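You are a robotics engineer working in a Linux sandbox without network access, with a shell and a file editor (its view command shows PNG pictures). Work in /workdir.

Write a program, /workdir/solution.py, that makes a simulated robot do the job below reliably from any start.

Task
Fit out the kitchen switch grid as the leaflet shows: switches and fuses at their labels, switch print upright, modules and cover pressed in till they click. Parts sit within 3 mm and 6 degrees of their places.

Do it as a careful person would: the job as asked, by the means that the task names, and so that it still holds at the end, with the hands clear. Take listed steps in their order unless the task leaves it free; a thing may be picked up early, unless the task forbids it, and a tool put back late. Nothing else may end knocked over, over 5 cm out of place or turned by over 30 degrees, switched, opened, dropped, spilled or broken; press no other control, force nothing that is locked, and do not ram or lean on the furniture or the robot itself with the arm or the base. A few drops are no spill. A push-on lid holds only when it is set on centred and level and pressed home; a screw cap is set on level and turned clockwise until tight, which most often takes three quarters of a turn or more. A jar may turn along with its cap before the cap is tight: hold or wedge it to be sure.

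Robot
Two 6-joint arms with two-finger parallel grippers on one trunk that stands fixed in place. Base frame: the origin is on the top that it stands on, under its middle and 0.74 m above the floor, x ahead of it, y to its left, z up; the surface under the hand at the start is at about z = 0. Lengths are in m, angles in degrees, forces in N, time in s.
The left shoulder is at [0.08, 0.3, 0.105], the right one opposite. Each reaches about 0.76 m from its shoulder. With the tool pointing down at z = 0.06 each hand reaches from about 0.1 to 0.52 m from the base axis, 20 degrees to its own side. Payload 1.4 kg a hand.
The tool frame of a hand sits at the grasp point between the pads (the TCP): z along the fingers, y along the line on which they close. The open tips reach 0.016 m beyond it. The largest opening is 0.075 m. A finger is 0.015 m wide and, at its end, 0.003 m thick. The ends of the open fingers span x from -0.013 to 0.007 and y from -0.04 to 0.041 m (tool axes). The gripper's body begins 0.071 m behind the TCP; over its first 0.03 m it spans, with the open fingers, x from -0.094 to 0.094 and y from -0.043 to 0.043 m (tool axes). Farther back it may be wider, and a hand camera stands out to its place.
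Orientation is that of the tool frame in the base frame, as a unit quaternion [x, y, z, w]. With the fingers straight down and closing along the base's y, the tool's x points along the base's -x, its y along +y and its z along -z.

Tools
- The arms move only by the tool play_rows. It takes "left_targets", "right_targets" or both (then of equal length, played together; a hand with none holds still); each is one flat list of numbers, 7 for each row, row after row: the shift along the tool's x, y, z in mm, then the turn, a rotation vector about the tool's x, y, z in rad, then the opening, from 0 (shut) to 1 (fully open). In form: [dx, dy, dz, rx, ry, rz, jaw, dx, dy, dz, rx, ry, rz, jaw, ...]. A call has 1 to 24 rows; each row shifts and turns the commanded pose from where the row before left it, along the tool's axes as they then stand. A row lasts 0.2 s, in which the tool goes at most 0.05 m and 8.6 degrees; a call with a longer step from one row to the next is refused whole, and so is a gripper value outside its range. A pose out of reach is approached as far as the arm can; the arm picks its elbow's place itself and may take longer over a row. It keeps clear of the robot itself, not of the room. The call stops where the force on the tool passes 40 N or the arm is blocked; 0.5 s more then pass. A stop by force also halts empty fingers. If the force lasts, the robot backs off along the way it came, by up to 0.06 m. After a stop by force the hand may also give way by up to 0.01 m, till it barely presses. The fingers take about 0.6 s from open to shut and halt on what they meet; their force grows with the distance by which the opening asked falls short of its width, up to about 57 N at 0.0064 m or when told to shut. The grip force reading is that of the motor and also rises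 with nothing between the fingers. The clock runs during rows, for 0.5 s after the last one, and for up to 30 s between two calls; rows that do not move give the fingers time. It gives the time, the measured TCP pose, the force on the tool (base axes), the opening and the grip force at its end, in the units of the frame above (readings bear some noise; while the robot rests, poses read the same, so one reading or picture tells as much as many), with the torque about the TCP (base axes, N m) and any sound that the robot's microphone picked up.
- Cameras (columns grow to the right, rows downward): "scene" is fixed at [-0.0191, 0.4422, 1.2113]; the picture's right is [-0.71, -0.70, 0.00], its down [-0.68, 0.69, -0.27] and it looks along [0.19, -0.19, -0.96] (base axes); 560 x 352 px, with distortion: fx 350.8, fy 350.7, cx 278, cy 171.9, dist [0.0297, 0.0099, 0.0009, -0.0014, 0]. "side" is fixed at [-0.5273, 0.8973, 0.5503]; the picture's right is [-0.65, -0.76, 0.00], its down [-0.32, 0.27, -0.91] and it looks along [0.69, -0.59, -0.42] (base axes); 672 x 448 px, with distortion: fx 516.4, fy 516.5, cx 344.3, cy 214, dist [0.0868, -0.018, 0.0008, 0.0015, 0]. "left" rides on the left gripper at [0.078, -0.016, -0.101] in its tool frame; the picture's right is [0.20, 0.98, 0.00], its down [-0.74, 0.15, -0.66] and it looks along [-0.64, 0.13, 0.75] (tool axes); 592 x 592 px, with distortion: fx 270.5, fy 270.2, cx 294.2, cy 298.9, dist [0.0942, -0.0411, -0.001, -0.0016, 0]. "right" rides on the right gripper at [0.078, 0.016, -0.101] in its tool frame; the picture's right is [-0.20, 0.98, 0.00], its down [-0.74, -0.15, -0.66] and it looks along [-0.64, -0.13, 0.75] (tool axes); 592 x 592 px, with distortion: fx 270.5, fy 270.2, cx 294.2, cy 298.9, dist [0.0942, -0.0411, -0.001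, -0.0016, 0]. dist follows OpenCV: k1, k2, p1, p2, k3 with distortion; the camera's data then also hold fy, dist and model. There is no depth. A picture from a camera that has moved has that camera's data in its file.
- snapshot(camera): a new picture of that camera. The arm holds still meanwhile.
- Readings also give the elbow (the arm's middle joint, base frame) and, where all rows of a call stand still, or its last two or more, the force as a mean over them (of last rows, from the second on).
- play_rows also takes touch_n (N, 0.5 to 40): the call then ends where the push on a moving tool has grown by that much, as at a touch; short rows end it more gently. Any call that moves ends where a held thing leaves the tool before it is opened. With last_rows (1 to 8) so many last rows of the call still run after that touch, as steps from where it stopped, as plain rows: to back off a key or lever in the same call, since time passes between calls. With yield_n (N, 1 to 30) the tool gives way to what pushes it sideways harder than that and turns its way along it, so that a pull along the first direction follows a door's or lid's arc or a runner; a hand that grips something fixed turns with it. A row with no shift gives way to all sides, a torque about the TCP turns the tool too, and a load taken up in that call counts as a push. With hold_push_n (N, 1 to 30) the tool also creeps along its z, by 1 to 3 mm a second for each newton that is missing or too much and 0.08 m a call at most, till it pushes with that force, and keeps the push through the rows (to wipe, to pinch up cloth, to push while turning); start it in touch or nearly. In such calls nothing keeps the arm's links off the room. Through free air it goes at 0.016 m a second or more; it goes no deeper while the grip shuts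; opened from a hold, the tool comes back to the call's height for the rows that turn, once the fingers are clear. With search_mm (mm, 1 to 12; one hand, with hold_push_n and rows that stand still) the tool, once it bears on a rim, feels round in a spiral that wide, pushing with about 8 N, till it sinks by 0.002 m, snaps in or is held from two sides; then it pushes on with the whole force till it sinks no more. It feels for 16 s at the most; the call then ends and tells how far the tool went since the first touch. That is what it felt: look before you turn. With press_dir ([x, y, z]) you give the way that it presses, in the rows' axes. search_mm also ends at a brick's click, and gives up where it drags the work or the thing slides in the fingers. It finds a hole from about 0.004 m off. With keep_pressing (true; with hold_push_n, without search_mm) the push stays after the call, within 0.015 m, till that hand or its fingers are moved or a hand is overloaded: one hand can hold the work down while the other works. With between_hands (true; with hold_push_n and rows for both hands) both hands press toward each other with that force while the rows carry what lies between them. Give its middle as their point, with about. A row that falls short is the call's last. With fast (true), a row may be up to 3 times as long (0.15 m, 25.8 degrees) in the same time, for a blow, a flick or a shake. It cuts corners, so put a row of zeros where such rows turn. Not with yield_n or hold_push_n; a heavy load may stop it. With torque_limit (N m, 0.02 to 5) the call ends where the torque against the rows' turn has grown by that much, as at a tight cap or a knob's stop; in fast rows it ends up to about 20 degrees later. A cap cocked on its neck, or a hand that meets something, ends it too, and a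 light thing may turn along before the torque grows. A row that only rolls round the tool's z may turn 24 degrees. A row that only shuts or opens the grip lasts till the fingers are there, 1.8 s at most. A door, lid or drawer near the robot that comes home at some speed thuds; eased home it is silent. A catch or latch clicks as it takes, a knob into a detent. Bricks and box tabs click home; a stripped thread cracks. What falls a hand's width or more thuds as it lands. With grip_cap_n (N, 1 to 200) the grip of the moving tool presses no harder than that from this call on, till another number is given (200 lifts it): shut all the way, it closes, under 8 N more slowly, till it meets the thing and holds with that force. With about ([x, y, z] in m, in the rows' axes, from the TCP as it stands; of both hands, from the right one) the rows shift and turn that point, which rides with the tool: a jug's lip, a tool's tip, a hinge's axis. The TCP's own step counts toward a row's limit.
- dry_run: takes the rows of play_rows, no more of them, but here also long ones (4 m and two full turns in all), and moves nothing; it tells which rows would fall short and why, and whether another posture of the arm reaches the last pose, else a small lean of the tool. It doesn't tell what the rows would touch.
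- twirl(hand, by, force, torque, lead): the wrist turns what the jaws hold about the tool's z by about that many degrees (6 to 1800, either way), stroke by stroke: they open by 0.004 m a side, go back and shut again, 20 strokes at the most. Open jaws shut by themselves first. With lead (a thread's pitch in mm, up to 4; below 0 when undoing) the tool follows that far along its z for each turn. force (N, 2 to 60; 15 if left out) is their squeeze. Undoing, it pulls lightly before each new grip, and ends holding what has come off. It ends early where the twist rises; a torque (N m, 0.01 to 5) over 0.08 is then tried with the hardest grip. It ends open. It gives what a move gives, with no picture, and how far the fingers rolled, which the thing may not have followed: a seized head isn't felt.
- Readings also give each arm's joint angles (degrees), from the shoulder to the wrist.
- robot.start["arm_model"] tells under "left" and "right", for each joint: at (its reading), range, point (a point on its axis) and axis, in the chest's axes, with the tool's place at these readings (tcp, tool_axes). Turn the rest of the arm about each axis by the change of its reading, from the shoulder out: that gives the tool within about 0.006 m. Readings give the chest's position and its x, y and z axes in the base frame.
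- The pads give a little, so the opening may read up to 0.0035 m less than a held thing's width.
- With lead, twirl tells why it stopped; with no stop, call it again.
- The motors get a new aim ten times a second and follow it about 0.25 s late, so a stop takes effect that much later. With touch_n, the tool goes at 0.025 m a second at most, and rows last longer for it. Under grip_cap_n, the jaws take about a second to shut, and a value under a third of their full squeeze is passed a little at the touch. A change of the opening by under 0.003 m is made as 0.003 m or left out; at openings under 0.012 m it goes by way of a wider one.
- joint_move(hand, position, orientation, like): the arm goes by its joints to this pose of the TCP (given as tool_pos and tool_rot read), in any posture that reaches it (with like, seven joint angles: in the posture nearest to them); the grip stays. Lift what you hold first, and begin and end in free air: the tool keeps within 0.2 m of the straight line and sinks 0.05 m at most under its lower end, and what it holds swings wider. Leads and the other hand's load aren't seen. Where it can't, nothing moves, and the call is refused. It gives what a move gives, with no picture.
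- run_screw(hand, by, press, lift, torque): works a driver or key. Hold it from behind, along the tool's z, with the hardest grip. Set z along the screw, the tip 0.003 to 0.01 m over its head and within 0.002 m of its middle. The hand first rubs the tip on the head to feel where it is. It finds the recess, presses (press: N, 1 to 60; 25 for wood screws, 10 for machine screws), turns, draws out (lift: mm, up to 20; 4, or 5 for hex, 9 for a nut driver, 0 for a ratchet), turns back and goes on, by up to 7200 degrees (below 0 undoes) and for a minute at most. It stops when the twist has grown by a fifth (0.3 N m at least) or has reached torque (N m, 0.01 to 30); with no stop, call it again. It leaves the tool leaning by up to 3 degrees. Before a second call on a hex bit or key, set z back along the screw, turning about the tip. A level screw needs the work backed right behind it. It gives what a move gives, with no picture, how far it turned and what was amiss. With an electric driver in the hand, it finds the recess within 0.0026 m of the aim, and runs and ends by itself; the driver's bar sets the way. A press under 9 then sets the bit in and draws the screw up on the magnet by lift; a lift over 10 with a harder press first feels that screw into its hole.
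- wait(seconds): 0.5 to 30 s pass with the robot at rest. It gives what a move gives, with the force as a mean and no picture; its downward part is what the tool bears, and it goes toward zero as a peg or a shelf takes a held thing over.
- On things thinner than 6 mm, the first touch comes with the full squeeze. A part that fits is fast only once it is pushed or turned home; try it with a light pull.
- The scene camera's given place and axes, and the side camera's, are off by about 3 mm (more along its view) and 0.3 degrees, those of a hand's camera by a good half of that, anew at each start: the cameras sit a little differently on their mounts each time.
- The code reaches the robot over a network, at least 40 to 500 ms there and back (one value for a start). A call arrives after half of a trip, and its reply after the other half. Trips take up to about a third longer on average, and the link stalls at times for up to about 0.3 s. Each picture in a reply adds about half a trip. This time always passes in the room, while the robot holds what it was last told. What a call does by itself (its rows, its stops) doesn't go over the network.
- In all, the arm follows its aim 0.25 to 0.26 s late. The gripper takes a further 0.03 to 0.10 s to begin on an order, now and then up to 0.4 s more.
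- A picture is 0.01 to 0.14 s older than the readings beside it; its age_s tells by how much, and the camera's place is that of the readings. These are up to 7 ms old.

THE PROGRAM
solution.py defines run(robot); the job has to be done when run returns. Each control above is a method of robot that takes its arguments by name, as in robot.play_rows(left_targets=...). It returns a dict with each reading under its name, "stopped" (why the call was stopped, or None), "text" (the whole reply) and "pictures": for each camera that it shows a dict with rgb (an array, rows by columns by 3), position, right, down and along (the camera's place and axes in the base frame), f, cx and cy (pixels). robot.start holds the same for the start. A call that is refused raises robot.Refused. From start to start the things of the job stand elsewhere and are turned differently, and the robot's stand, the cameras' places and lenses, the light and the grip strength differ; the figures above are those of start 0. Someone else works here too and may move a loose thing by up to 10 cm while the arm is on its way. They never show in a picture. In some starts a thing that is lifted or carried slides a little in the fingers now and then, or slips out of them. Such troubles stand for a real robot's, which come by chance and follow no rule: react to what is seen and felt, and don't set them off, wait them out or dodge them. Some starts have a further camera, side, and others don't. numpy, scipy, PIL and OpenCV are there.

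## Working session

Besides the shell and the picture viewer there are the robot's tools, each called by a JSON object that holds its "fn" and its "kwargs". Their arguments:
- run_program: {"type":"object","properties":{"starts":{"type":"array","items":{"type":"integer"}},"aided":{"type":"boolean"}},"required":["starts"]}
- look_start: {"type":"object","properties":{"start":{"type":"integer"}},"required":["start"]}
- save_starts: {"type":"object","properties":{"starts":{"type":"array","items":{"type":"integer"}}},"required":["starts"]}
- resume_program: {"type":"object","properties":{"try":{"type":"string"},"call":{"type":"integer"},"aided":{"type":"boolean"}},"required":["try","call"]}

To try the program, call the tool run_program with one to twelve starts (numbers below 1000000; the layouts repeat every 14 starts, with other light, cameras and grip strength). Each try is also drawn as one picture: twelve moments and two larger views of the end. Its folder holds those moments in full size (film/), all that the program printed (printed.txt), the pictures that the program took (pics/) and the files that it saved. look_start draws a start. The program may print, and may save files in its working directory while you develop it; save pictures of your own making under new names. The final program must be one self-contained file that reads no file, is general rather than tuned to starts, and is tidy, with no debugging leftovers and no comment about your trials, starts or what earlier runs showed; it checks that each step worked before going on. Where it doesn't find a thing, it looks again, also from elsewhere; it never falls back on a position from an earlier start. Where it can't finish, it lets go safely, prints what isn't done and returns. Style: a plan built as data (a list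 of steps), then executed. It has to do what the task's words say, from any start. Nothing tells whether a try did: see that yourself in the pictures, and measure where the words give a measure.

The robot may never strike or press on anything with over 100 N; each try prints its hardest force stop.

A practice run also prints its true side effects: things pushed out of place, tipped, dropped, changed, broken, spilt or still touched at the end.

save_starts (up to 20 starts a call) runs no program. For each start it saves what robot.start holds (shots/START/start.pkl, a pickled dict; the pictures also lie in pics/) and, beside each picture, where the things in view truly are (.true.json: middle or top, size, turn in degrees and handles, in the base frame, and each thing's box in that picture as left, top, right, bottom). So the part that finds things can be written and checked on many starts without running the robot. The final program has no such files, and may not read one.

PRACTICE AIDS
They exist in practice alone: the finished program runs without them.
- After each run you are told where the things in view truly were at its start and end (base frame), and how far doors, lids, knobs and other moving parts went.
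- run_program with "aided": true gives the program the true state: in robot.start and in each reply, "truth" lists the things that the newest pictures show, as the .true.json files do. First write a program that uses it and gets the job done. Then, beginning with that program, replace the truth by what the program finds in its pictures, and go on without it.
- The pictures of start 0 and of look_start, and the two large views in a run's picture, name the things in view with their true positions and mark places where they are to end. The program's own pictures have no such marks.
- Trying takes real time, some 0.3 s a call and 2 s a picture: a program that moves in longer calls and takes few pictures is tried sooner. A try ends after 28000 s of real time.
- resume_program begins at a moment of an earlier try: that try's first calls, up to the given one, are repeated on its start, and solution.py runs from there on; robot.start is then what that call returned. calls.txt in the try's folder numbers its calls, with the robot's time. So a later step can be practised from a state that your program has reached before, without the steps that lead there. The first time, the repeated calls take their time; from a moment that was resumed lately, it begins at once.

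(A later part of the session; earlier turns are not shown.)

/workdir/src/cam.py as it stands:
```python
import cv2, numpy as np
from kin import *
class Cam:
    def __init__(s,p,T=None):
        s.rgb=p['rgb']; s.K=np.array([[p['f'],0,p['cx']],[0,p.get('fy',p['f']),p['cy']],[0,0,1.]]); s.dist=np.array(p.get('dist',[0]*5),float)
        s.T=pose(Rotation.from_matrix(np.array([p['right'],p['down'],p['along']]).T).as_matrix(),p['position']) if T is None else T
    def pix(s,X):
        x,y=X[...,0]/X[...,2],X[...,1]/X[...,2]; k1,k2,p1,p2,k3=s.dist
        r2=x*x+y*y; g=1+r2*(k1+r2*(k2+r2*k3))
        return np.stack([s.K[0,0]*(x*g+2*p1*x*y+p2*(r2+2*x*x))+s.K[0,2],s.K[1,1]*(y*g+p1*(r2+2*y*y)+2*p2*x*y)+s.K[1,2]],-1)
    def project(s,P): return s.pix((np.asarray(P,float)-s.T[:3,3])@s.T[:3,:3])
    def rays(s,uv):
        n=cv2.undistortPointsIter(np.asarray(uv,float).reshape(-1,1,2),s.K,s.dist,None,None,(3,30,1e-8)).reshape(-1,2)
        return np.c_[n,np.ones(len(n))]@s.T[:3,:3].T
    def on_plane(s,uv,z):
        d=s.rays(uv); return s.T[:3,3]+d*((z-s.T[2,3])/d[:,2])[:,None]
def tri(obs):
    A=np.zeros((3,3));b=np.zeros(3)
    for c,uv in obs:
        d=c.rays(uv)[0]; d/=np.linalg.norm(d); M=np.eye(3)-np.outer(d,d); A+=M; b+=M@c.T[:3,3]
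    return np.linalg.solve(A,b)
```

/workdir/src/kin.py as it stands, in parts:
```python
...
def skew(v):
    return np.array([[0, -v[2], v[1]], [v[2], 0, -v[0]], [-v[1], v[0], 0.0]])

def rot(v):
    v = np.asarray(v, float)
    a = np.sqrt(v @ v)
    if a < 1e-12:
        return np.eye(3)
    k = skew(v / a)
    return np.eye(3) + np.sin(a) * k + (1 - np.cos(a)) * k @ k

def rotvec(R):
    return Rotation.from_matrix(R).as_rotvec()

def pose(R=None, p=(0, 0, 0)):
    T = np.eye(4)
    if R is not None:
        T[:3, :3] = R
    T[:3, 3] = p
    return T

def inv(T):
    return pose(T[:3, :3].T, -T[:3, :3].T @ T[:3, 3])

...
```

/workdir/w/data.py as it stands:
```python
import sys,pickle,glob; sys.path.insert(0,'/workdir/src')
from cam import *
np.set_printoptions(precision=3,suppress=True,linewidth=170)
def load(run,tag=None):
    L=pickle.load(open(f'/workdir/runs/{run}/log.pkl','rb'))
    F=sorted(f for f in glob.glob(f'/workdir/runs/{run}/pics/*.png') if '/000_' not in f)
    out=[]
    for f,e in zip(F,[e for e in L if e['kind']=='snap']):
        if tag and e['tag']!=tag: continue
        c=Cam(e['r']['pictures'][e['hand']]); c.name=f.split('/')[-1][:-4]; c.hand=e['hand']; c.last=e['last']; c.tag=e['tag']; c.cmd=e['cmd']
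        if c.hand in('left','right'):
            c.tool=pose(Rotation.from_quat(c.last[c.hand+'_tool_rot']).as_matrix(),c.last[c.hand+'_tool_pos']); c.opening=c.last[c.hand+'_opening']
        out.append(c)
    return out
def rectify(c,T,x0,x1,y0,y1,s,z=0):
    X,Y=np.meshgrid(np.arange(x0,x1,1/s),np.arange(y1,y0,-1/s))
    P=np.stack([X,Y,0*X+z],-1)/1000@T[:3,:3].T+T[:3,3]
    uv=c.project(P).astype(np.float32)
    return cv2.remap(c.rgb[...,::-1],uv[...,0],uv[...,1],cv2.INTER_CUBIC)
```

View /workdir/w/a.png

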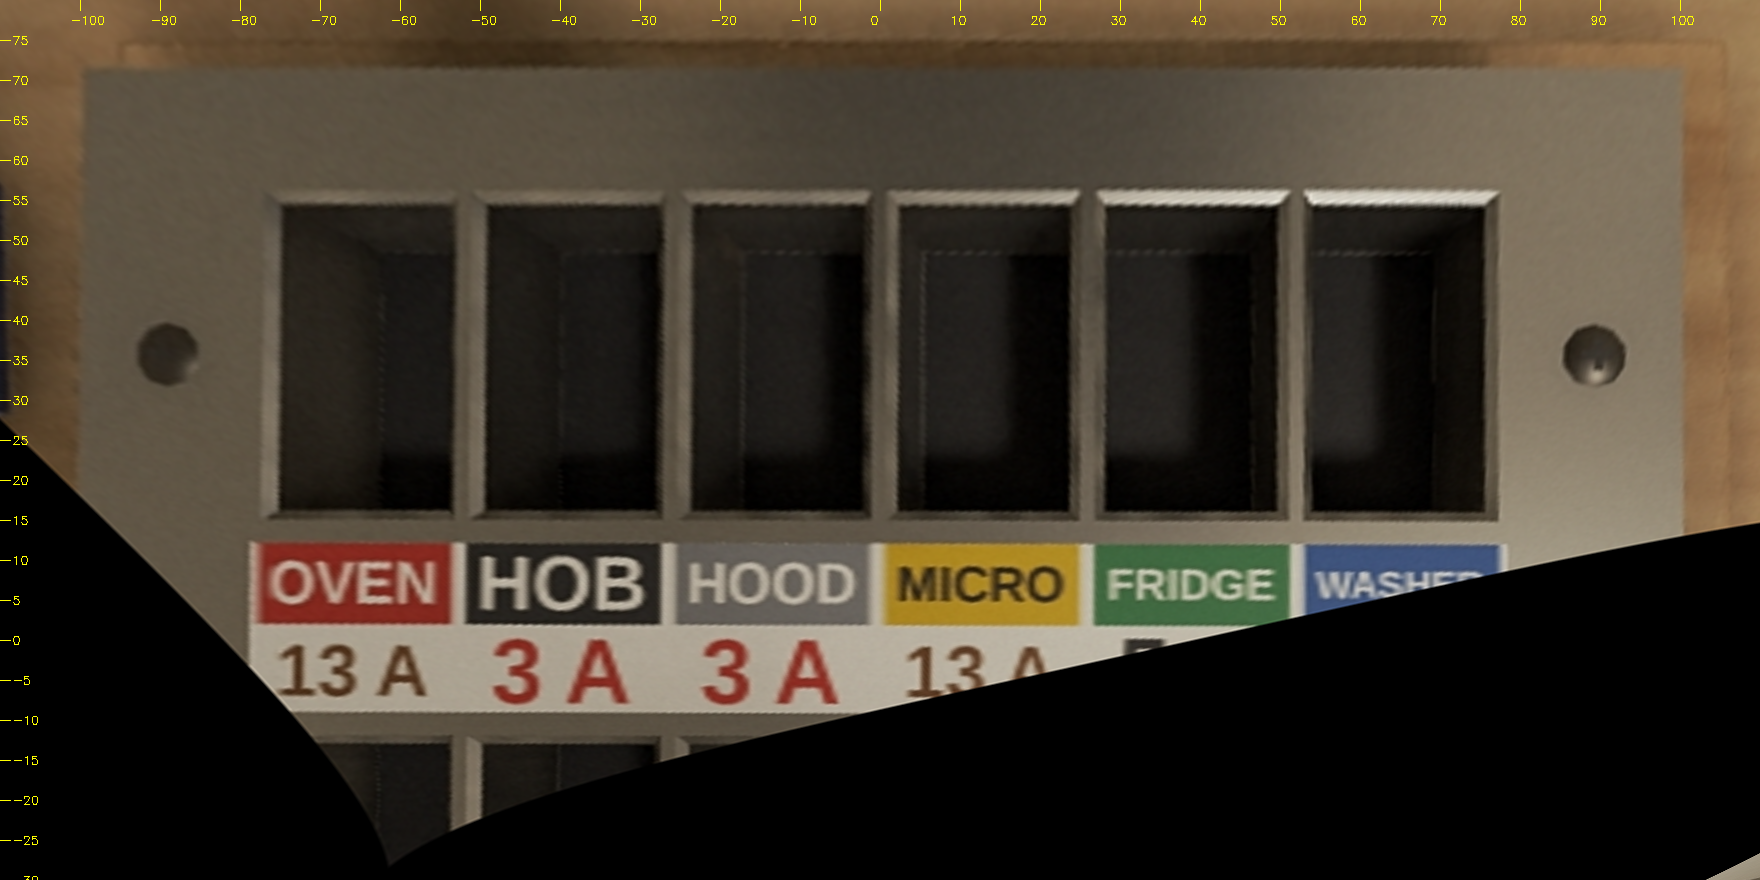

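```bash
cd /workdir; cat > src/track.py <<'EOF'
from cam import *
from scipy.spatial import ConvexHull
MM=1e-3
def move(T,P): return np.asarray(P,float)@T[:3,:3].T+T[:3,3]
def twist(x): return pose(rot(x[3:]),x[:3])
def untwist(T): return np.r_[T[:3,3],rotvec(T[:3,:3])]
def ring(a,b,z,x=0,y=0): return [(x-a,y-b,z),(x+a,y-b,z),(x+a,y+b,z),(x-a,y+b,z)]
class Shape:
    def __init__(s): s.solids=[]; s.lines=[]; s.corners=[]
    def line(s,a,b,w=1.): s.lines.append((np.array(a)*MM,np.array(b)*MM,w))
    def loop(s,pts,w=1.):
        for a,b in zip(pts,list(pts[1:])+[pts[0]]): s.line(a,b,w)
    def solid(s,pts):
        pts=np.array(pts,float)*MM
        s.solids.append(np.unique(ConvexHull(pts).equations.round(7),axis=0)); s.corners.append(pts)
    def block(s,low,top,wl=1.,wt=1.,ws=1.):
        s.solid(list(low)+list(top))
        if wl: s.loop(low,wl)
        if wt: s.loop(top,wt)
        if ws:
            for a,b in zip(low,top): s.line(a,b,ws)
    def samples(s,step=3*MM,counts=None):
        P=[];D=[];W=[];I=[]
        for k,(a,b,w) in enumerate(s.lines):
            L=np.linalg.norm(b-a); n=max(1,int(round(L/step))) if counts is None else counts[k]
            P.append(a+np.outer((np.arange(n)+.5)/n,b-a)); D.append(np.tile((b-a)/n,(n,1))); W+=[w]*n; I+=[k]*n
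        return np.vstack(P),np.vstack(D),np.array(W),np.array(I)
def hidden(P,eye,solids,grow=-.15*MM):
    out=np.zeros(len(P),bool)
    for E in solids:
        a=P@E[:,:3].T+E[:,3]-grow; b=E[:,:3]@eye+E[:,3]-grow
        with np.errstate(divide='ignore',invalid='ignore'): t=a/(a-b)
        enter=np.where((a>0)&(b<=0),t,0).max(1); leave=np.where((a<=0)&(b>0),t,1).min(1)
        out|=(enter<leave)&~((a>0)&(b>0)).any(1)
    return out
def placed(solids,T):
    I=inv(T); return [E@I for E in solids]
def sample(img,uv):
    sh=uv.shape[:-1]; uv=uv.reshape(-1,2).astype(np.float32); n=len(uv); m=-n%1024
    uv=np.vstack([uv,np.zeros((m,2),np.float32)]).reshape(-1,1024,2)
    o=cv2.remap(img,uv,None,cv2.INTER_LINEAR,borderMode=cv2.BORDER_REPLICATE)
    return o.reshape((n+m,)+img.shape[2:])[:n].reshape(sh+img.shape[2:])
def prep(c):
    if not hasattr(c,'img'): c.img=cv2.GaussianBlur(c.rgb.astype(np.float32),(0,0),.6)
def peaks(c,uv,tan,reach,k=4):
    prep(c)
    L=np.linalg.norm(tan,axis=1); t=tan/L[:,None]; n=np.c_[-t[:,1],t[:,0]]
    s=np.arange(-reach-1,reach+1.01,.5); u=np.linspace(-.4,.4,5)
    pts=uv[:,None,None]+s[None,:,None,None]*n[:,None,None]+u[None,None,:,None]*tan[:,None,None]
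    prof=sample(c.img,pts).mean(2)
    g=np.linalg.norm(prof[:,2:]-prof[:,:-2],axis=2)/np.sqrt(3); lum=prof[:,1:-1].mean(2)
    a,b,d=g[:,:-2],g[:,1:-1],g[:,2:]
    st=np.where((b>a)&(b>=d),np.maximum(b-.8,0)/(1.5+.03*lum[:,1:-1]),0)
    pos=s[2:-2]+.25*(a-d)/np.minimum(a-2*b+d,-1e-6)
    o=np.argsort(-st,axis=1)[:,:k]
    st=np.take_along_axis(st,o,1); pos=np.where(st>0,np.take_along_axis(pos,o,1),0)
    return n,pos,st/(1+st)
def visible(c,P,T,solids,blockers):
    "T: shape in camera; blockers: solids in the camera frame"
    X=move(T,P); ok=X[:,2]>.02
    ok&=(np.abs(X[:,:2])<1.3*X[:,2:]).all(1)
    uv=c.pix(np.where(ok[:,None],X,[0,0,1.])); h,w=c.rgb.shape[:2]
    ok&=(uv>3).all(1)&(uv[:,0]<w-4)&(uv[:,1]<h-4)
    ok[ok]=~hidden(P[ok],inv(T)[:3,3],solids)
    ok[ok]=~hidden(X[ok],np.zeros(3),blockers,1.*MM)
    return ok
def refine(c,sh,T,blockers=(),cov=None,stages=((8,3.),(4,1.5),(2.5,.8),(2,.5)),smp=None):
    P0,D0,W0,I0=smp or sh.samples(); T0=T
    Li=np.linalg.inv(cov) if cov is not None else np.eye(6)*1e-3
    for reach,sig in stages:
        ok=visible(c,P0,T,sh.solids,blockers); P,D,W=P0[ok],D0[ok],W0[ok]
        uv=c.pix(move(T,P)); tan=c.pix(move(T,P+D/2))-c.pix(move(T,P-D/2))
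        n,pos,st=peaks(c,uv,tan,reach); W=W*np.minimum(1,np.linalg.norm(tan,axis=1)/5)
        e=1e-5; J=np.stack([((c.pix(move(T@twist(np.eye(6)[k]*e),P))-uv)*n).sum(1)/e for k in range(6)],1)
        x=np.zeros(6); x0=untwist(inv(T0)@T)
        for _ in range(6):
            r=pos-(J@x)[:,None]; p=st*np.exp(-.5*(r/sig)**2); p=p/(p.sum(1,keepdims=True)+.15)
            w=p.sum(1)*W/(4*sig*sig); m=(p*pos).sum(1)/(p.sum(1)+1e-9)
            H=J.T@(J*w[:,None])
            x=np.linalg.solve(H+Li,J.T@(w*m)-Li@x0)
        T=T@twist(x)
    sc=((st*np.exp(-.5*(r/.7)**2)).max(1)*W).sum()/W.sum()
    return dict(T=T,H=H,score=sc,ok=ok,n=n,target=uv+n*m[:,None],w=w,res=m-J@x,ids=I0[ok])
def draw(c,sh,T,blockers=(),sc=3,box=None,im=None,col=(0,255,0)):
    P=sh.samples(1.5*MM)[0]; P=P[visible(c,P,T,sh.solids,blockers)]; uv=c.pix(move(T,P))
    if im is None: im=cv2.resize(c.rgb[...,::-1],None,fx=sc,fy=sc,interpolation=cv2.INTER_CUBIC)
    for u,v in (uv+.5)*sc-.5: cv2.circle(im,(int(round(u)),int(round(v))),1 if sc>2 else 0,col,-1)
    if box is not None:
        m=np.clip(((uv.min(0)+uv.max(0))/2).astype(int),box//2,592-box//2)-box//2
        im=im[m[1]*sc:(m[1]+box)*sc,m[0]*sc:(m[0]+box)*sc]
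    return im
def cem(c,T,cov,score,rounds=6,n=600,seed=0):
    "score(list of camera-frame rotations, translations, round)"
    rng=np.random.default_rng(seed); mu=np.zeros(6); C=cov
    for k in range(rounds):
        x=rng.multivariate_normal(mu,C,n*(3 if k==0 else 1),method='eigh'); x[0]=mu
        R=T[:3,:3]@Rotation.from_rotvec(x[:,3:]).as_matrix(); t=x[:,:3]@T[:3,:3].T+T[:3,3]
        s=score(R,t,k); o=np.argsort(-s)[:n//20]; 
        mu=x[o[:10]].mean(0); C=.25*C+np.cov(x[o].T)*.8
    return T@twist(mu),s[o[0]]
def adjoint(T):
    R,p=T[:3,:3],T[:3,3]; return np.block([[R,skew(p)@R],[np.zeros((3,3)),R]])
def spread(*v): return np.diag(np.r_[np.array(v[:3])*MM,np.radians(v[3:])]**2)
EOF
cat > w/t2.py <<'EOF'
from data import *
from track import *
C=load('006_start0','jaw')
M=np.mean([inv(c.tool)@c.T for c in C],0)
ims=[]
for c,side in ((C[-1],1),(C[-1],-1),(C[3],1)):
    c.T=M
    T=pose(np.array([[1,0,0],[0,0,-1],[0,1,0.]]).T@np.eye(3),[0,side*c.opening/2,0]); T[:3,:3]=np.array([[1,0,0],[0,0,-1],[0,1,0.]]).T
    im=rectify(c,T,-35,35,-25,70,8)
    for x in range(-30,31,10): cv2.line(im,(8*(x+35),0),(8*(x+35),760),(0,120,120)); cv2.putText(im,str(x),(8*(x+35)-10,24),0,.4,(0,255,255))
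    for y in range(-20,70,10): cv2.line(im,(0,8*(70-y)),(560,8*(70-y)),(0,120,120)); cv2.putText(im,str(-y),(12,8*(70-y)+4),0,.4,(0,255,255))
    ims.append(np.clip(im*1.7,0,255).astype(np.uint8))
cv2.imwrite('a.png',np.hstack(ims))
EOF
cd w; python3 t2.py
```

```text
(no output)
```

View /workdir/w/a.png

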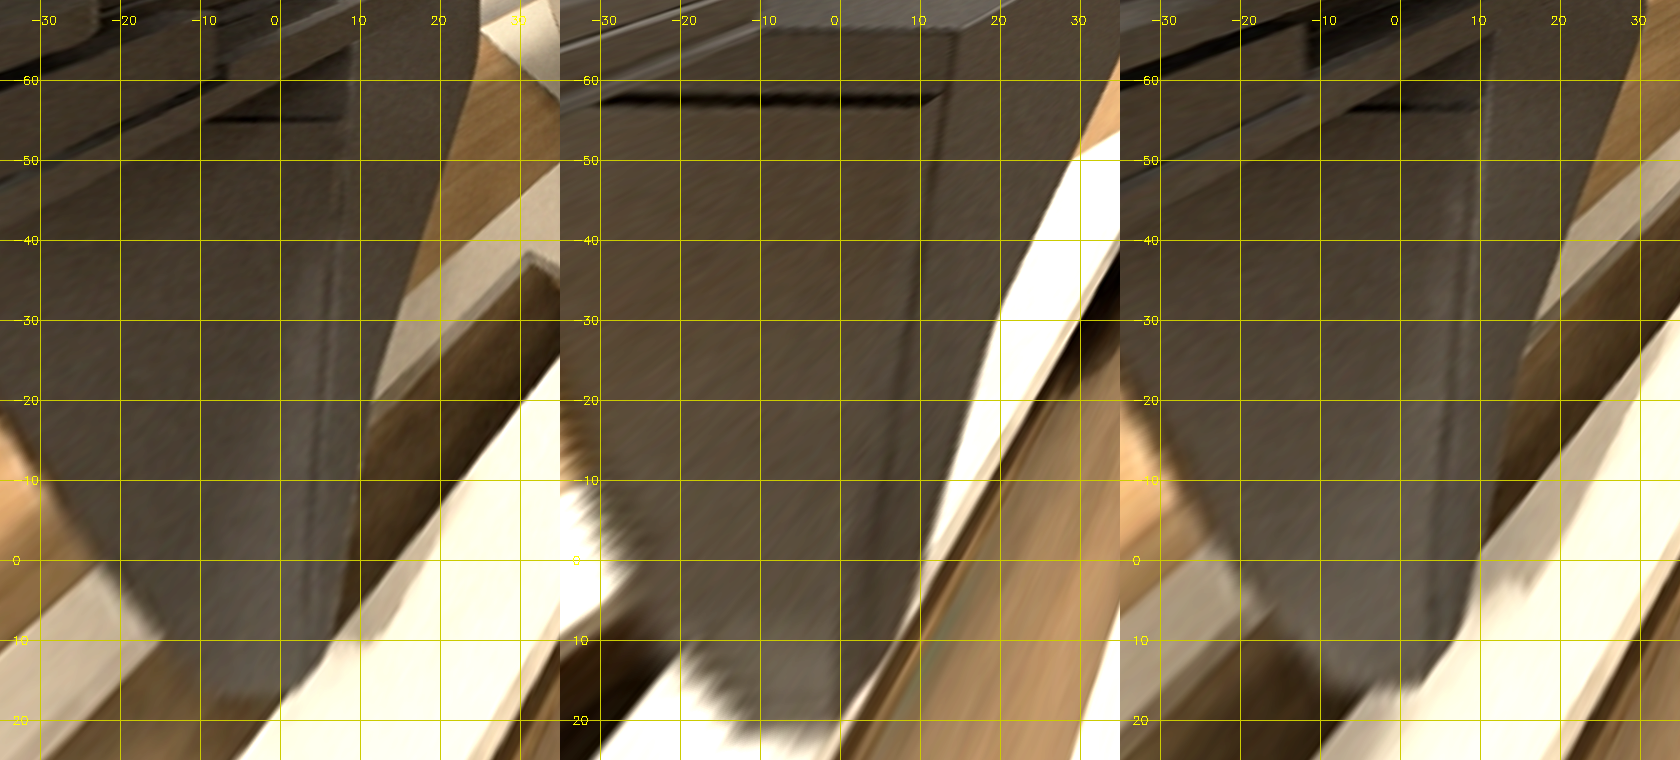

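```bash
cd /workdir/w; cat > t3.py <<'EOF'
from data import *
ims=[]
for h,s in (('left',6),('right',5)):
    st=pickle.load(open(f'../shots/{s}/start.pkl','rb')); im=st['pictures'][h]['rgb'][220:520,50:570,::-1]
    im=cv2.resize((255*(im/255.)**.6).astype(np.uint8),None,fx=3,fy=3,interpolation=cv2.INTER_CUBIC)
    for x in range(60,570,20): cv2.line(im,(3*(x-50)+1,0),(3*(x-50)+1,8),(0,0,255)); cv2.putText(im,str(x),(3*(x-50)-10,20),0,.35,(0,0,255))
    for y in range(240,520,20): cv2.line(im,(0,3*(y-220)+1),(8,3*(y-220)+1),(0,0,255)); cv2.putText(im,str(y),(10,3*(y-220)+4),0,.35,(0,0,255))
    ims.append(im)
cv2.imwrite('a.png',np.vstack(ims))
EOF
python3 t3.py
```

```text
(no output)
```

View /workdir/w/a.png

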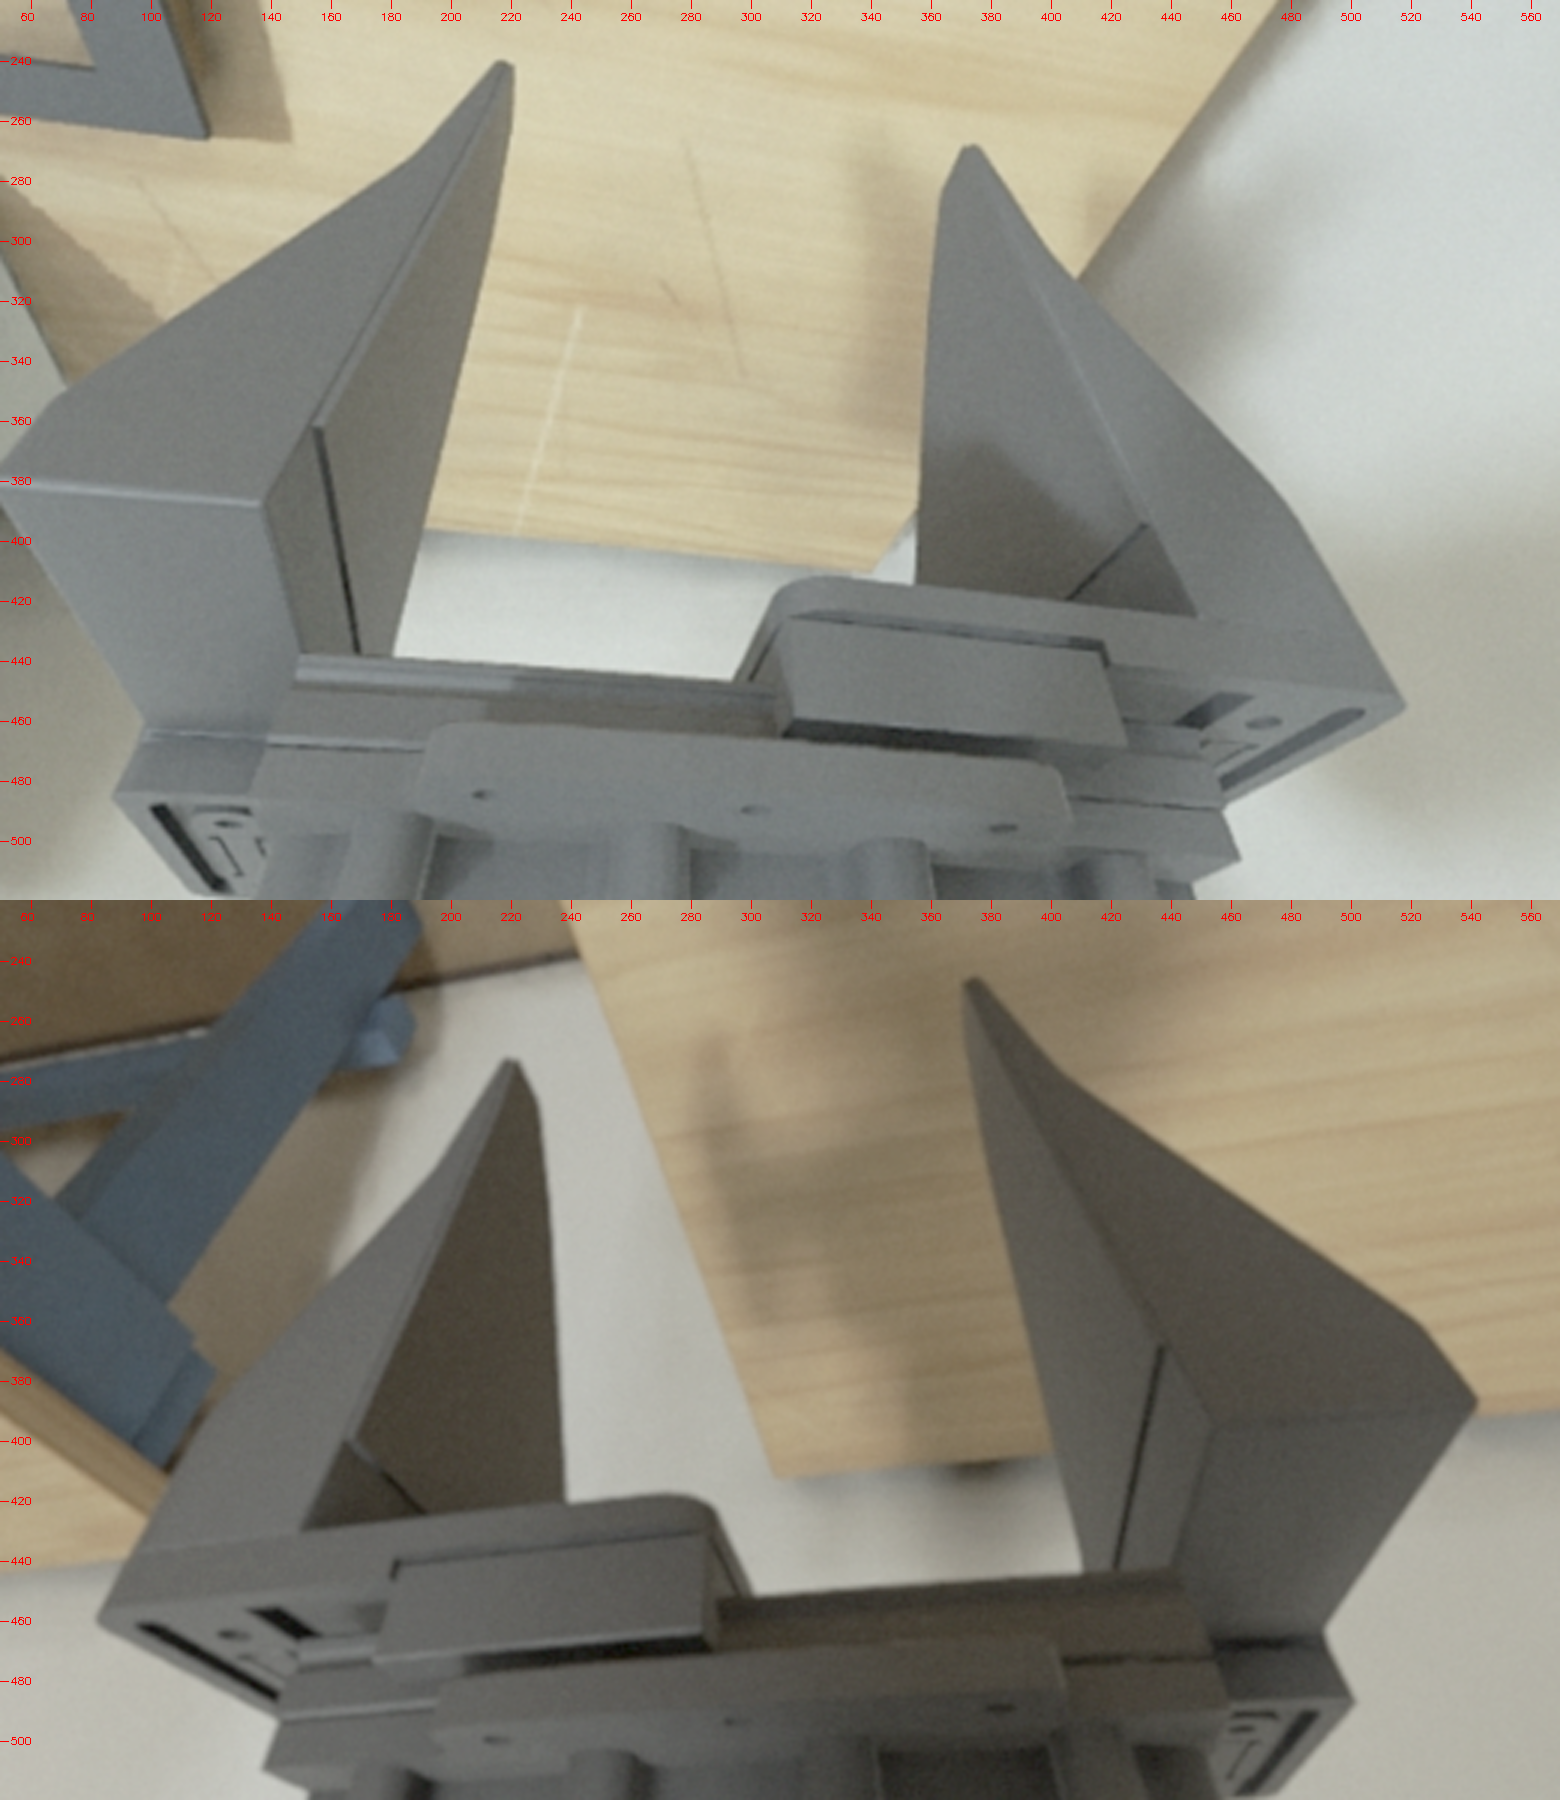

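```bash
cd /workdir/w; cat > t4.py <<'EOF'
from data import *
st=pickle.load(open(f'../shots/6/start.pkl','rb')); c=Cam(st['pictures']['left'])
c.T=inv(pose(Rotation.from_quat(st['left_tool_rot']).as_matrix(),st['left_tool_pos']))@c.T
print(c.T)
f=lambda p:(np.array(p)+.5)/3-.5+[50,220]
pairs=dict(tipno=((498,62),(978,146)),tipfi=((514,67),(963,148)),knee=((415,155),(1060,258)),padn=((321,427),(1147,524)),sh=((62,397),(1280,492)),kink=((510,108),(942,192)))
for dy in (0,-.001,-.002):
  print(dy)
  for k,(a,b) in pairs.items():
    o=c.T[:3,3]+[0,dy,0]; da=c.rays(f(a))[0]; db=c.rays(f(b))[0]*[1,-1,1]
    A=np.c_[da,-db]; t=np.linalg.lstsq(A,o*[1,-1,1]-o,rcond=None)[0]
    print(k,(o+t[0]*da)*1000,(o*[1,-1,1]+t[1]*db)*1000)
EOF
python3 t4.py
```

```text
[[ 0.203 -0.738 -0.643  0.077]
 [ 0.979  0.152  0.134 -0.016]
 [-0.001 -0.657  0.754 -0.101]
 [ 0.     0.     0.     1.   ]]
0
tipno [ 13.156 -36.76    4.496] [ 13.403 -36.757   4.647]
tipfi [ 12.839 -34.52    4.478] [ 12.735 -34.52    4.415]
knee [ 15.545 -40.373 -22.902] [ 15.622 -40.373 -22.841]
padn [ 14.76  -37.285 -59.681] [ 14.737 -37.285 -59.716]
sh [  6.285 -61.63  -53.618] [  8.621 -60.856 -49.375]
kink [  4.097 -35.385   6.88 ] [  2.769 -35.303   5.995]
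-0.001
tipno [  9.029 -39.123  11.287] [  9.292 -39.12   11.447]
tipfi [  8.692 -36.739  11.268] [  8.582 -36.739  11.2  ]
knee [ 11.572 -42.968 -17.872] [ 11.654 -42.968 -17.807]
padn [ 10.737 -39.682 -57.015] [ 10.712 -39.682 -57.053]
sh [  1.716 -65.592 -50.563] [  4.203 -64.769 -46.047]
kink [ -0.612 -37.66   13.824] [ -2.025 -37.573  12.882]
-0.002
tipno [  4.903 -41.486  18.078] [  5.181 -41.483  18.247]
tipfi [  4.545 -38.958  18.057] [  4.428 -38.958  17.986]
knee [  7.599 -45.564 -12.843] [  7.686 -45.563 -12.774]
padn [  6.714 -42.079 -54.35 ] [  6.687 -42.079 -54.39 ]
sh [ -2.852 -69.553 -47.508] [ -0.215 -68.681 -42.719]
kink [ -5.321 -39.935  20.768] [ -6.819 -39.842  19.769]
```

```bash
cd /workdir; cat >> src/track.py <<'EOF'
def grads(c,sig):
    if not hasattr(c,'gr'): c.gr={}
    if sig not in c.gr:
        b=cv2.GaussianBlur(c.rgb.astype(np.float32),(0,0),sig)
        k=(sig/8/(4+.05*b.mean(2,keepdims=True))).astype(np.float32)
        gx=cv2.Sobel(b,-1,1,0)*k; gy=cv2.Sobel(b,-1,0,1)*k
        S=np.stack([(gx*gx).sum(2),(gx*gy).sum(2),(gy*gy).sum(2)],-1)
        tr=S[...,0]+S[...,2]
        c.gr[sig]=S/(tr+.5)[...,None]
    return c.gr[sig]
def edge_search(c,sh,T,cov,blockers=(),sigs=(4,3,2,1.5,1,1),n=400,most=150):
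    P,D,W,_=sh.samples(); ok=np.flatnonzero(visible(c,P,T,sh.solids,blockers))
    ok=ok[np.linspace(0,len(ok)-1,min(most,len(ok))).astype(int)]; P,D,W=P[ok],D[ok],W[ok]
    def score(R,t,k):
        X=P@R.transpose(0,2,1)+t[:,None]; uv=c.pix(X); d=c.pix(X+D@R.transpose(0,2,1))-uv
        d/=np.linalg.norm(d,axis=-1,keepdims=True); S=sample(grads(c,sigs[k]),uv)
        al=S[...,0]*d[...,0]**2+2*S[...,1]*d[...,0]*d[...,1]+S[...,2]*d[...,1]**2
        return (S[...,0]+S[...,2]-2*al)@W/W.sum()
    return cem(c,T,cov,score,len(sigs),n)
EOF
cat > w/fit.py <<'EOF'
from data import *
from track import *
def fit_params(build,par,free,views,rounds=4,stages=((3,1.),(2,.6)),prior=2.,verbose=True):
    """views: list of dict(c,T,blockers,cov,T0,arg); build(par,arg)->Shape"""
    p0=dict(par)
    for it in range(rounds):
        nf=len(free); A=np.eye(nf)/prior**2; b=np.array([(p0[k]-par[k])/prior**2 for k in free]); sc=[]; cache={}; rs=[]
        for v in views:
            key=v.get('arg')
            if key not in cache:
                sh=build(par,key); smp=sh.samples(v.get('step',3*MM)); counts=np.bincount(smp[3])
                cache[key]=sh,smp,[(build({**par,k:par[k]+.01},key).samples(counts=counts)[0]-smp[0])/.01 for k in free]
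            sh,smp,dP=cache[key]; c=v['c']
            r=refine(c,sh,v['T'],v.get('blockers',()),v.get('cov'),stages,smp); v['T']=T=r['T']; v['r']=r; sc.append(r['score'])
            P=smp[0][r['ok']]; uv=c.pix(move(T,P)); n=r['n']; e=((r['target']-uv)*n).sum(1); w=r['w']
            Jp=np.stack([((c.pix(move(T,P+d[r['ok']]*.01))-uv)*n).sum(1)/.01 for d in dP],1)
            Jx=np.stack([((c.pix(move(T@twist(np.eye(6)[k]*1e-5),P))-uv)*n).sum(1)/1e-5 for k in range(6)],1)
            Hx=Jx.T@(Jx*w[:,None]); bx=Jx.T@(w*e)
            if 'pcov' in v:
                Li=np.linalg.inv(v['pcov']); Hx=Hx+Li; bx=bx-Li@untwist(inv(v['T0'])@T)
            Hxp=Jx.T@(Jp*w[:,None]); K=np.linalg.solve(Hx,Hxp); v['K']=K; v['x']=np.linalg.solve(Hx,bx)
            A+=Jp.T@(Jp*w[:,None])-Hxp.T@K; b+=Jp.T@(w*e)-K.T@bx; rs.append(np.sqrt((w*e*e).sum()/w.sum()))
        d=np.linalg.solve(A,b)
        for k,x in zip(free,d): par[k]+=x
        for v in views: v['T']=v['T']@twist(v['x']-v['K']@d)
        if verbose: print('score',np.mean(sc).round(3),'min',np.min(sc).round(2),'rms',np.mean(rs).round(3))
    sd=np.sqrt(np.diag(np.linalg.inv(A)))
    print(', '.join(f'{k}={par[k]:.2f}±{s:.2f}' for k,s in zip(free,sd)))
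    return par
def sheet(ims,cols,name='a.png'):
    ims=list(ims)+[ims[0]*0]*(-len(ims)%cols)
    cv2.imwrite('/workdir/w/'+name,np.vstack([np.hstack(ims[k:k+cols]) for k in range(0,len(ims),cols)]))
EOF
cat > w/t5.py <<'EOF'
from fit import *
par=dict(xt=3,yt=2.4,zt=16,xk=7,yk=6,zk=-16,xs=10,ys=25,zs=-50,xf=-2,xg=-6,yg=.3,zg=11,xh=-32,yh=1.5,xn=8,yn=2)
def build(p,o):
    globals().update(p); s=Shape()
    for sg in (1,-1):
        f=lambda x,y,z:(x,sg*(y+o*500),z)
        s.line(f(xt,yt,zt),f(xk,yk,zk)); s.line(f(xk,yk,zk),f(xs,ys,zs))
        s.line(f(xt,0,zt),f(xt,yt,zt),3); s.line(f(xf,0,zt),f(xg,yg,zg)); s.line(f(xg,yg,zg),f(xh,yh,-40))
    return s
views=[]
for s in range(14):
    st=pickle.load(open(f'../shots/{s}/start.pkl','rb'))
    for h in ('left','right'):
        c=Cam(st['pictures'][h]); T=inv(c.T)@pose(Rotation.from_quat(st[h+'_tool_rot']).as_matrix(),st[h+'_tool_pos'])
        views.append(dict(c=c,T0=T,arg=st[h+'_opening'],name=(s,h)))
for c in load('006_start0','jaw')[1:]: views.append(dict(c=c,T0=inv(c.T)@c.tool,arg=c.opening,name='jaw'))
for v in views:
    v['pcov']=spread(2.5,1.5,2.5,.2,.2,.2); v['cov']=spread(3,3,3,.1,.1,.1); v['step']=1.5*MM
    v['T'],s=edge_search(v['c'],build(par,v['arg']),v['T0'],spread(3,2,3,.1,.1,.1))
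free=[k for k in par if k not in ('xn','yn')]
fit_params(build,par,free,views,4,((8,3),(5,2)),5,False)
for v in views: v['T'],s=edge_search(v['c'],build(par,v['arg']),v['T0'],spread(3,2,3,.1,.1,.1))
fit_params(build,par,free,views,5,((4,2),(3,1),(2,.6)),3)
for v in views: print(v['name'],(untwist(inv(v['T0'])@v['T'])*[1e3,1e3,1e3,57,57,57]).round(1),round(v['r']['score'],2))
sheet([draw(v['c'],build(par,v['arg']),v['T'],sc=2)[440:860,160:1040] for v in (views[12],views[11],views[-2],views[-4])],2)
EOF
cd w; python3 t5.py
```

```text
xt=4.44±0.93, yt=-0.49±0.48, zt=15.11±1.36, xk=6.59±0.90, yk=0.75±0.52, zk=-3.73±1.37, xs=6.80±0.85, ys=24.82±2.37, zs=-50.17±4.46, xf=-1.89±2.65, xg=-6.88±1.49, yg=-1.22±0.30, zg=8.47±1.64, xh=-49.25±1.61, yh=1.04±0.33
score 0.462 min 0.41 rms 0.484
score 0.485 min 0.45 rms 0.466
score 0.499 min 0.46 rms 0.463
score 0.516 min 0.48 rms 0.458
score 0.541 min 0.49 rms 0.443
xt=3.71±0.57, yt=-0.06±0.20, zt=18.20±0.86, xk=9.12±0.51, yk=-1.23±0.19, zk=-1.60±0.71, xs=5.34±0.56, ys=25.01±1.46, zs=-50.11±2.65, xf=2.64±1.43, xg=-9.17±0.67, yg=-0.99±0.13, zg=7.43±0.70, xh=-51.93±0.88, yh=1.68±0.15
(0, 'left') [-4.5  0.3  2.7 -0.1  0.   0.1] 0.57
(0, 'right') [ 2.5  0.4 -2.6  0.   0.  -0. ] 0.58
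(1, 'left') [ 0.   1.2 -0.4  0.1 -0.  -0. ] 0.58
(1, 'right') [-2.   1.2  0.9 -0.1  0.   0. ] 0.55
(2, 'left') [ 1.4 -0.2 -2.7  0.1 -0.1 -0. ] 0.52
(2, 'right') [ 2.2  0.4  0.6  0.1  0.  -0. ] 0.58
(3, 'left') [ 1.8 -0.9  1.   0.1 -0.  -0. ] 0.52
(3, 'right') [ 0.4 -0.7 -1.9 -0.   0.   0. ] 0.54
(4, 'left') [-0.1 -1.   0.9  0.   0.   0. ] 0.51
(4, 'right') [-0.9 -1.9  2.2  0.2 -0.  -0. ] 0.54
(5, 'left') [ 0.9 -1.   2.3 -0.  -0.1  0. ] 0.59
(5, 'right') [-0.9  0.9 -1.7 -0.1  0.   0. ] 0.5
(6, 'left') [ 2.1  1.  -1.4  0.   0.  -0. ] 0.54
(6, 'right') [ 1.7 -1.   0.7  0.1 -0.  -0. ] 0.53
(7, 'left') [ 0.6  0.5 -1.4  0.  -0.1 -0. ] 0.52
(7, 'right') [ 1.2 -1.6  3.2 -0.1 -0.   0. ] 0.53
(8, 'left') [ 2.3 -0.2 -0.8 -0.1  0.   0. ] 0.55
(8, 'right') [-1.   1.6  1.6  0.1 -0.  -0.1] 0.54
(9, 'left') [-0.1 -0.5  0.5  0.1  0.  -0. ] 0.52
(9, 'right') [ 2.  -0.8  0.8  0.1  0.  -0.1] 0.58
(10, 'left') [-0.4 -2.2  1.4 -0.1 -0.   0. ] 0.56
(10, 'right') [ 0.4 -0.5  0.1  0.   0.   0. ] 0.55
(11, 'left') [ 1.9 -1.3 -1.7 -0.   0.   0.1] 0.53
(11, 'right') [ 1.9 -0.3 -2.7 -0.  -0.   0. ] 0.55
(12, 'left') [ 2.9 -0.7 -2.   0.1 -0.1 -0.1] 0.49
(12, 'right') [ 0.3 -1.2 -0.5 -0.  -0.   0. ] 0.56
(13, 'left') [-2.1 -1.3  1.7 -0.  -0.   0. ] 0.54
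(13, 'right') [ 2.3  2.5 -1.5  0.   0.  -0. ] 0.54
jaw [-3.   0.7  0.5 -0.1  0.  -0.1] 0.49
jaw [-2.4 -0.1 -0.6 -0.   0.   0.1] 0.52
jaw [-3.1 -0.   0.7 -0.1  0.   0.1] 0.53
jaw [-4.   0.1  2.3 -0.   0.   0. ] 0.53
jaw [-4.3  0.4  2.7 -0.1  0.1  0.1] 0.55
```

View /workdir/w/a.png

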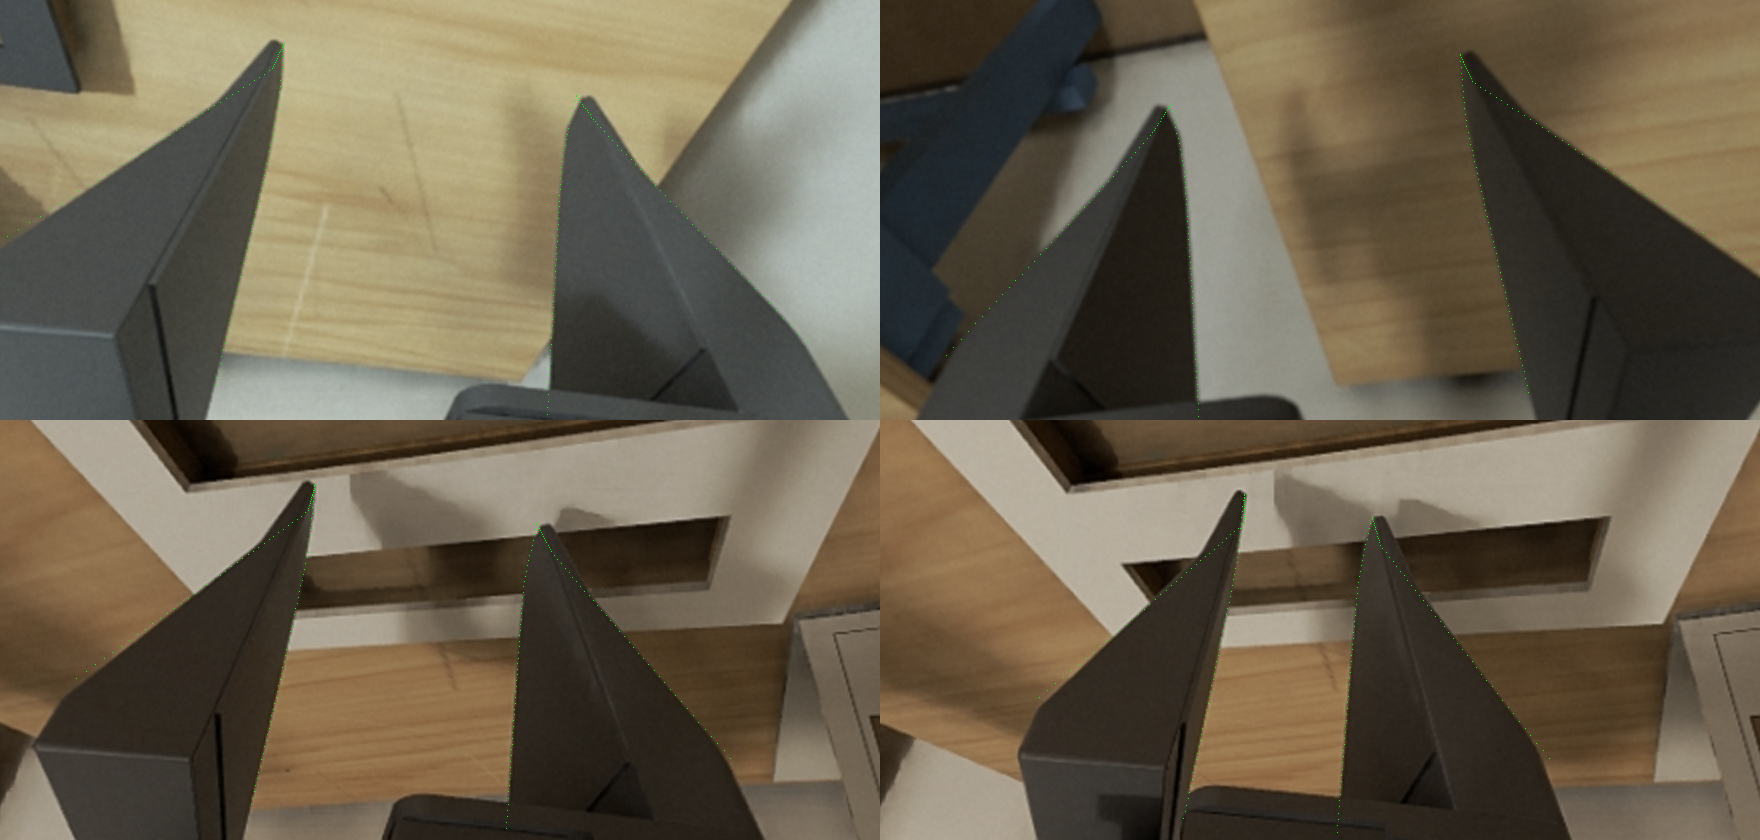

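```bash
cd /workdir/w; python3 - <<'EOF'
s=open('t5.py').read()
s=s.replace("par=dict(xt=3,yt=2.4,zt=16,xk=7,yk=6,zk=-16,xs=10,ys=25,zs=-50,xf=-2,xg=-6,yg=.3,zg=11,xh=-32,yh=1.5,xn=8,yn=2)",
"par=dict(xt=5.4,yt=2.5,zt=15.2,xk=8,yk=6.4,zk=-14.6,xs=8,ys=26,zs=-48,yf=0,xg=-6.5,yg=.3,zg=15,xh=-48,yh=2.5,xn=8,yn=2)")
s=s.replace("s.line(f(xt,0,zt),f(xt,yt,zt),3); s.line(f(xf,0,zt),f(xg,yg,zg))","s.line(f(xt,yf,zt),f(xt,yt,zt),3); s.line(f(xt,yf,zt),f(xg,yg,zg))")
s=s.replace("fit_params(build,par,free,views,4,((8,3),(5,2)),5,False)","fit_params(build,par,free,views,6,((5,2),(3,1)),3,False)")
s=s.replace("for v in views: print(v['name']","print(np.array([untwist(inv(v['T0'])@v['T']) for v in views[:28]]).std(0)*1000)\nfor v in views[:2]+views[-5:]: print(v['name']")
open('t5.py','w').write(s)
EOF
python3 t5.py
```

```text
xt=6.90±0.59, yt=2.02±0.24, zt=13.97±0.82, xk=8.30±0.57, yk=7.29±0.28, zk=-18.68±0.70, xs=3.62±0.69, ys=27.49±1.71, zs=-46.76±2.53, yf=-0.67±0.24, xg=-5.44±0.73, yg=-1.18±0.18, zg=10.95±0.80, xh=-51.00±1.10, yh=1.41±0.21
score 0.591 min 0.45 rms 0.432
score 0.625 min 0.47 rms 0.391
score 0.637 min 0.48 rms 0.373
score 0.643 min 0.48 rms 0.365
score 0.649 min 0.49 rms 0.362
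xt=6.91±0.53, yt=2.05±0.18, zt=13.69±0.68, xk=8.65±0.50, yk=6.38±0.20, zk=-16.85±0.59, xs=3.73±0.70, ys=26.13±1.69, zs=-47.81±2.49, yf=-0.71±0.17, xg=-5.33±0.59, yg=-1.25±0.14, zg=10.76±0.66, xh=-51.02±0.93, yh=1.43±0.17
[1.661 1.119 1.699 1.149 0.949 0.97 ]
(0, 'left') [-4.5  0.2  2.7 -0.1  0.1  0.1] 0.69
(0, 'right') [ 2.4  0.5 -2.5  0.   0.1 -0. ] 0.7
jaw [-1.5  0.3 -1.6 -0.1 -0.  -0. ] 0.49
jaw [-1.9 -0.4 -0.9 -0.2  0.   0. ] 0.57
jaw [-2.8 -0.2  0.2 -0.1  0.1  0. ] 0.61
jaw [-3.9 -0.   2.  -0.1  0.1  0. ] 0.62
jaw [-4.3  0.3  2.6 -0.1  0.1  0.1] 0.66
```

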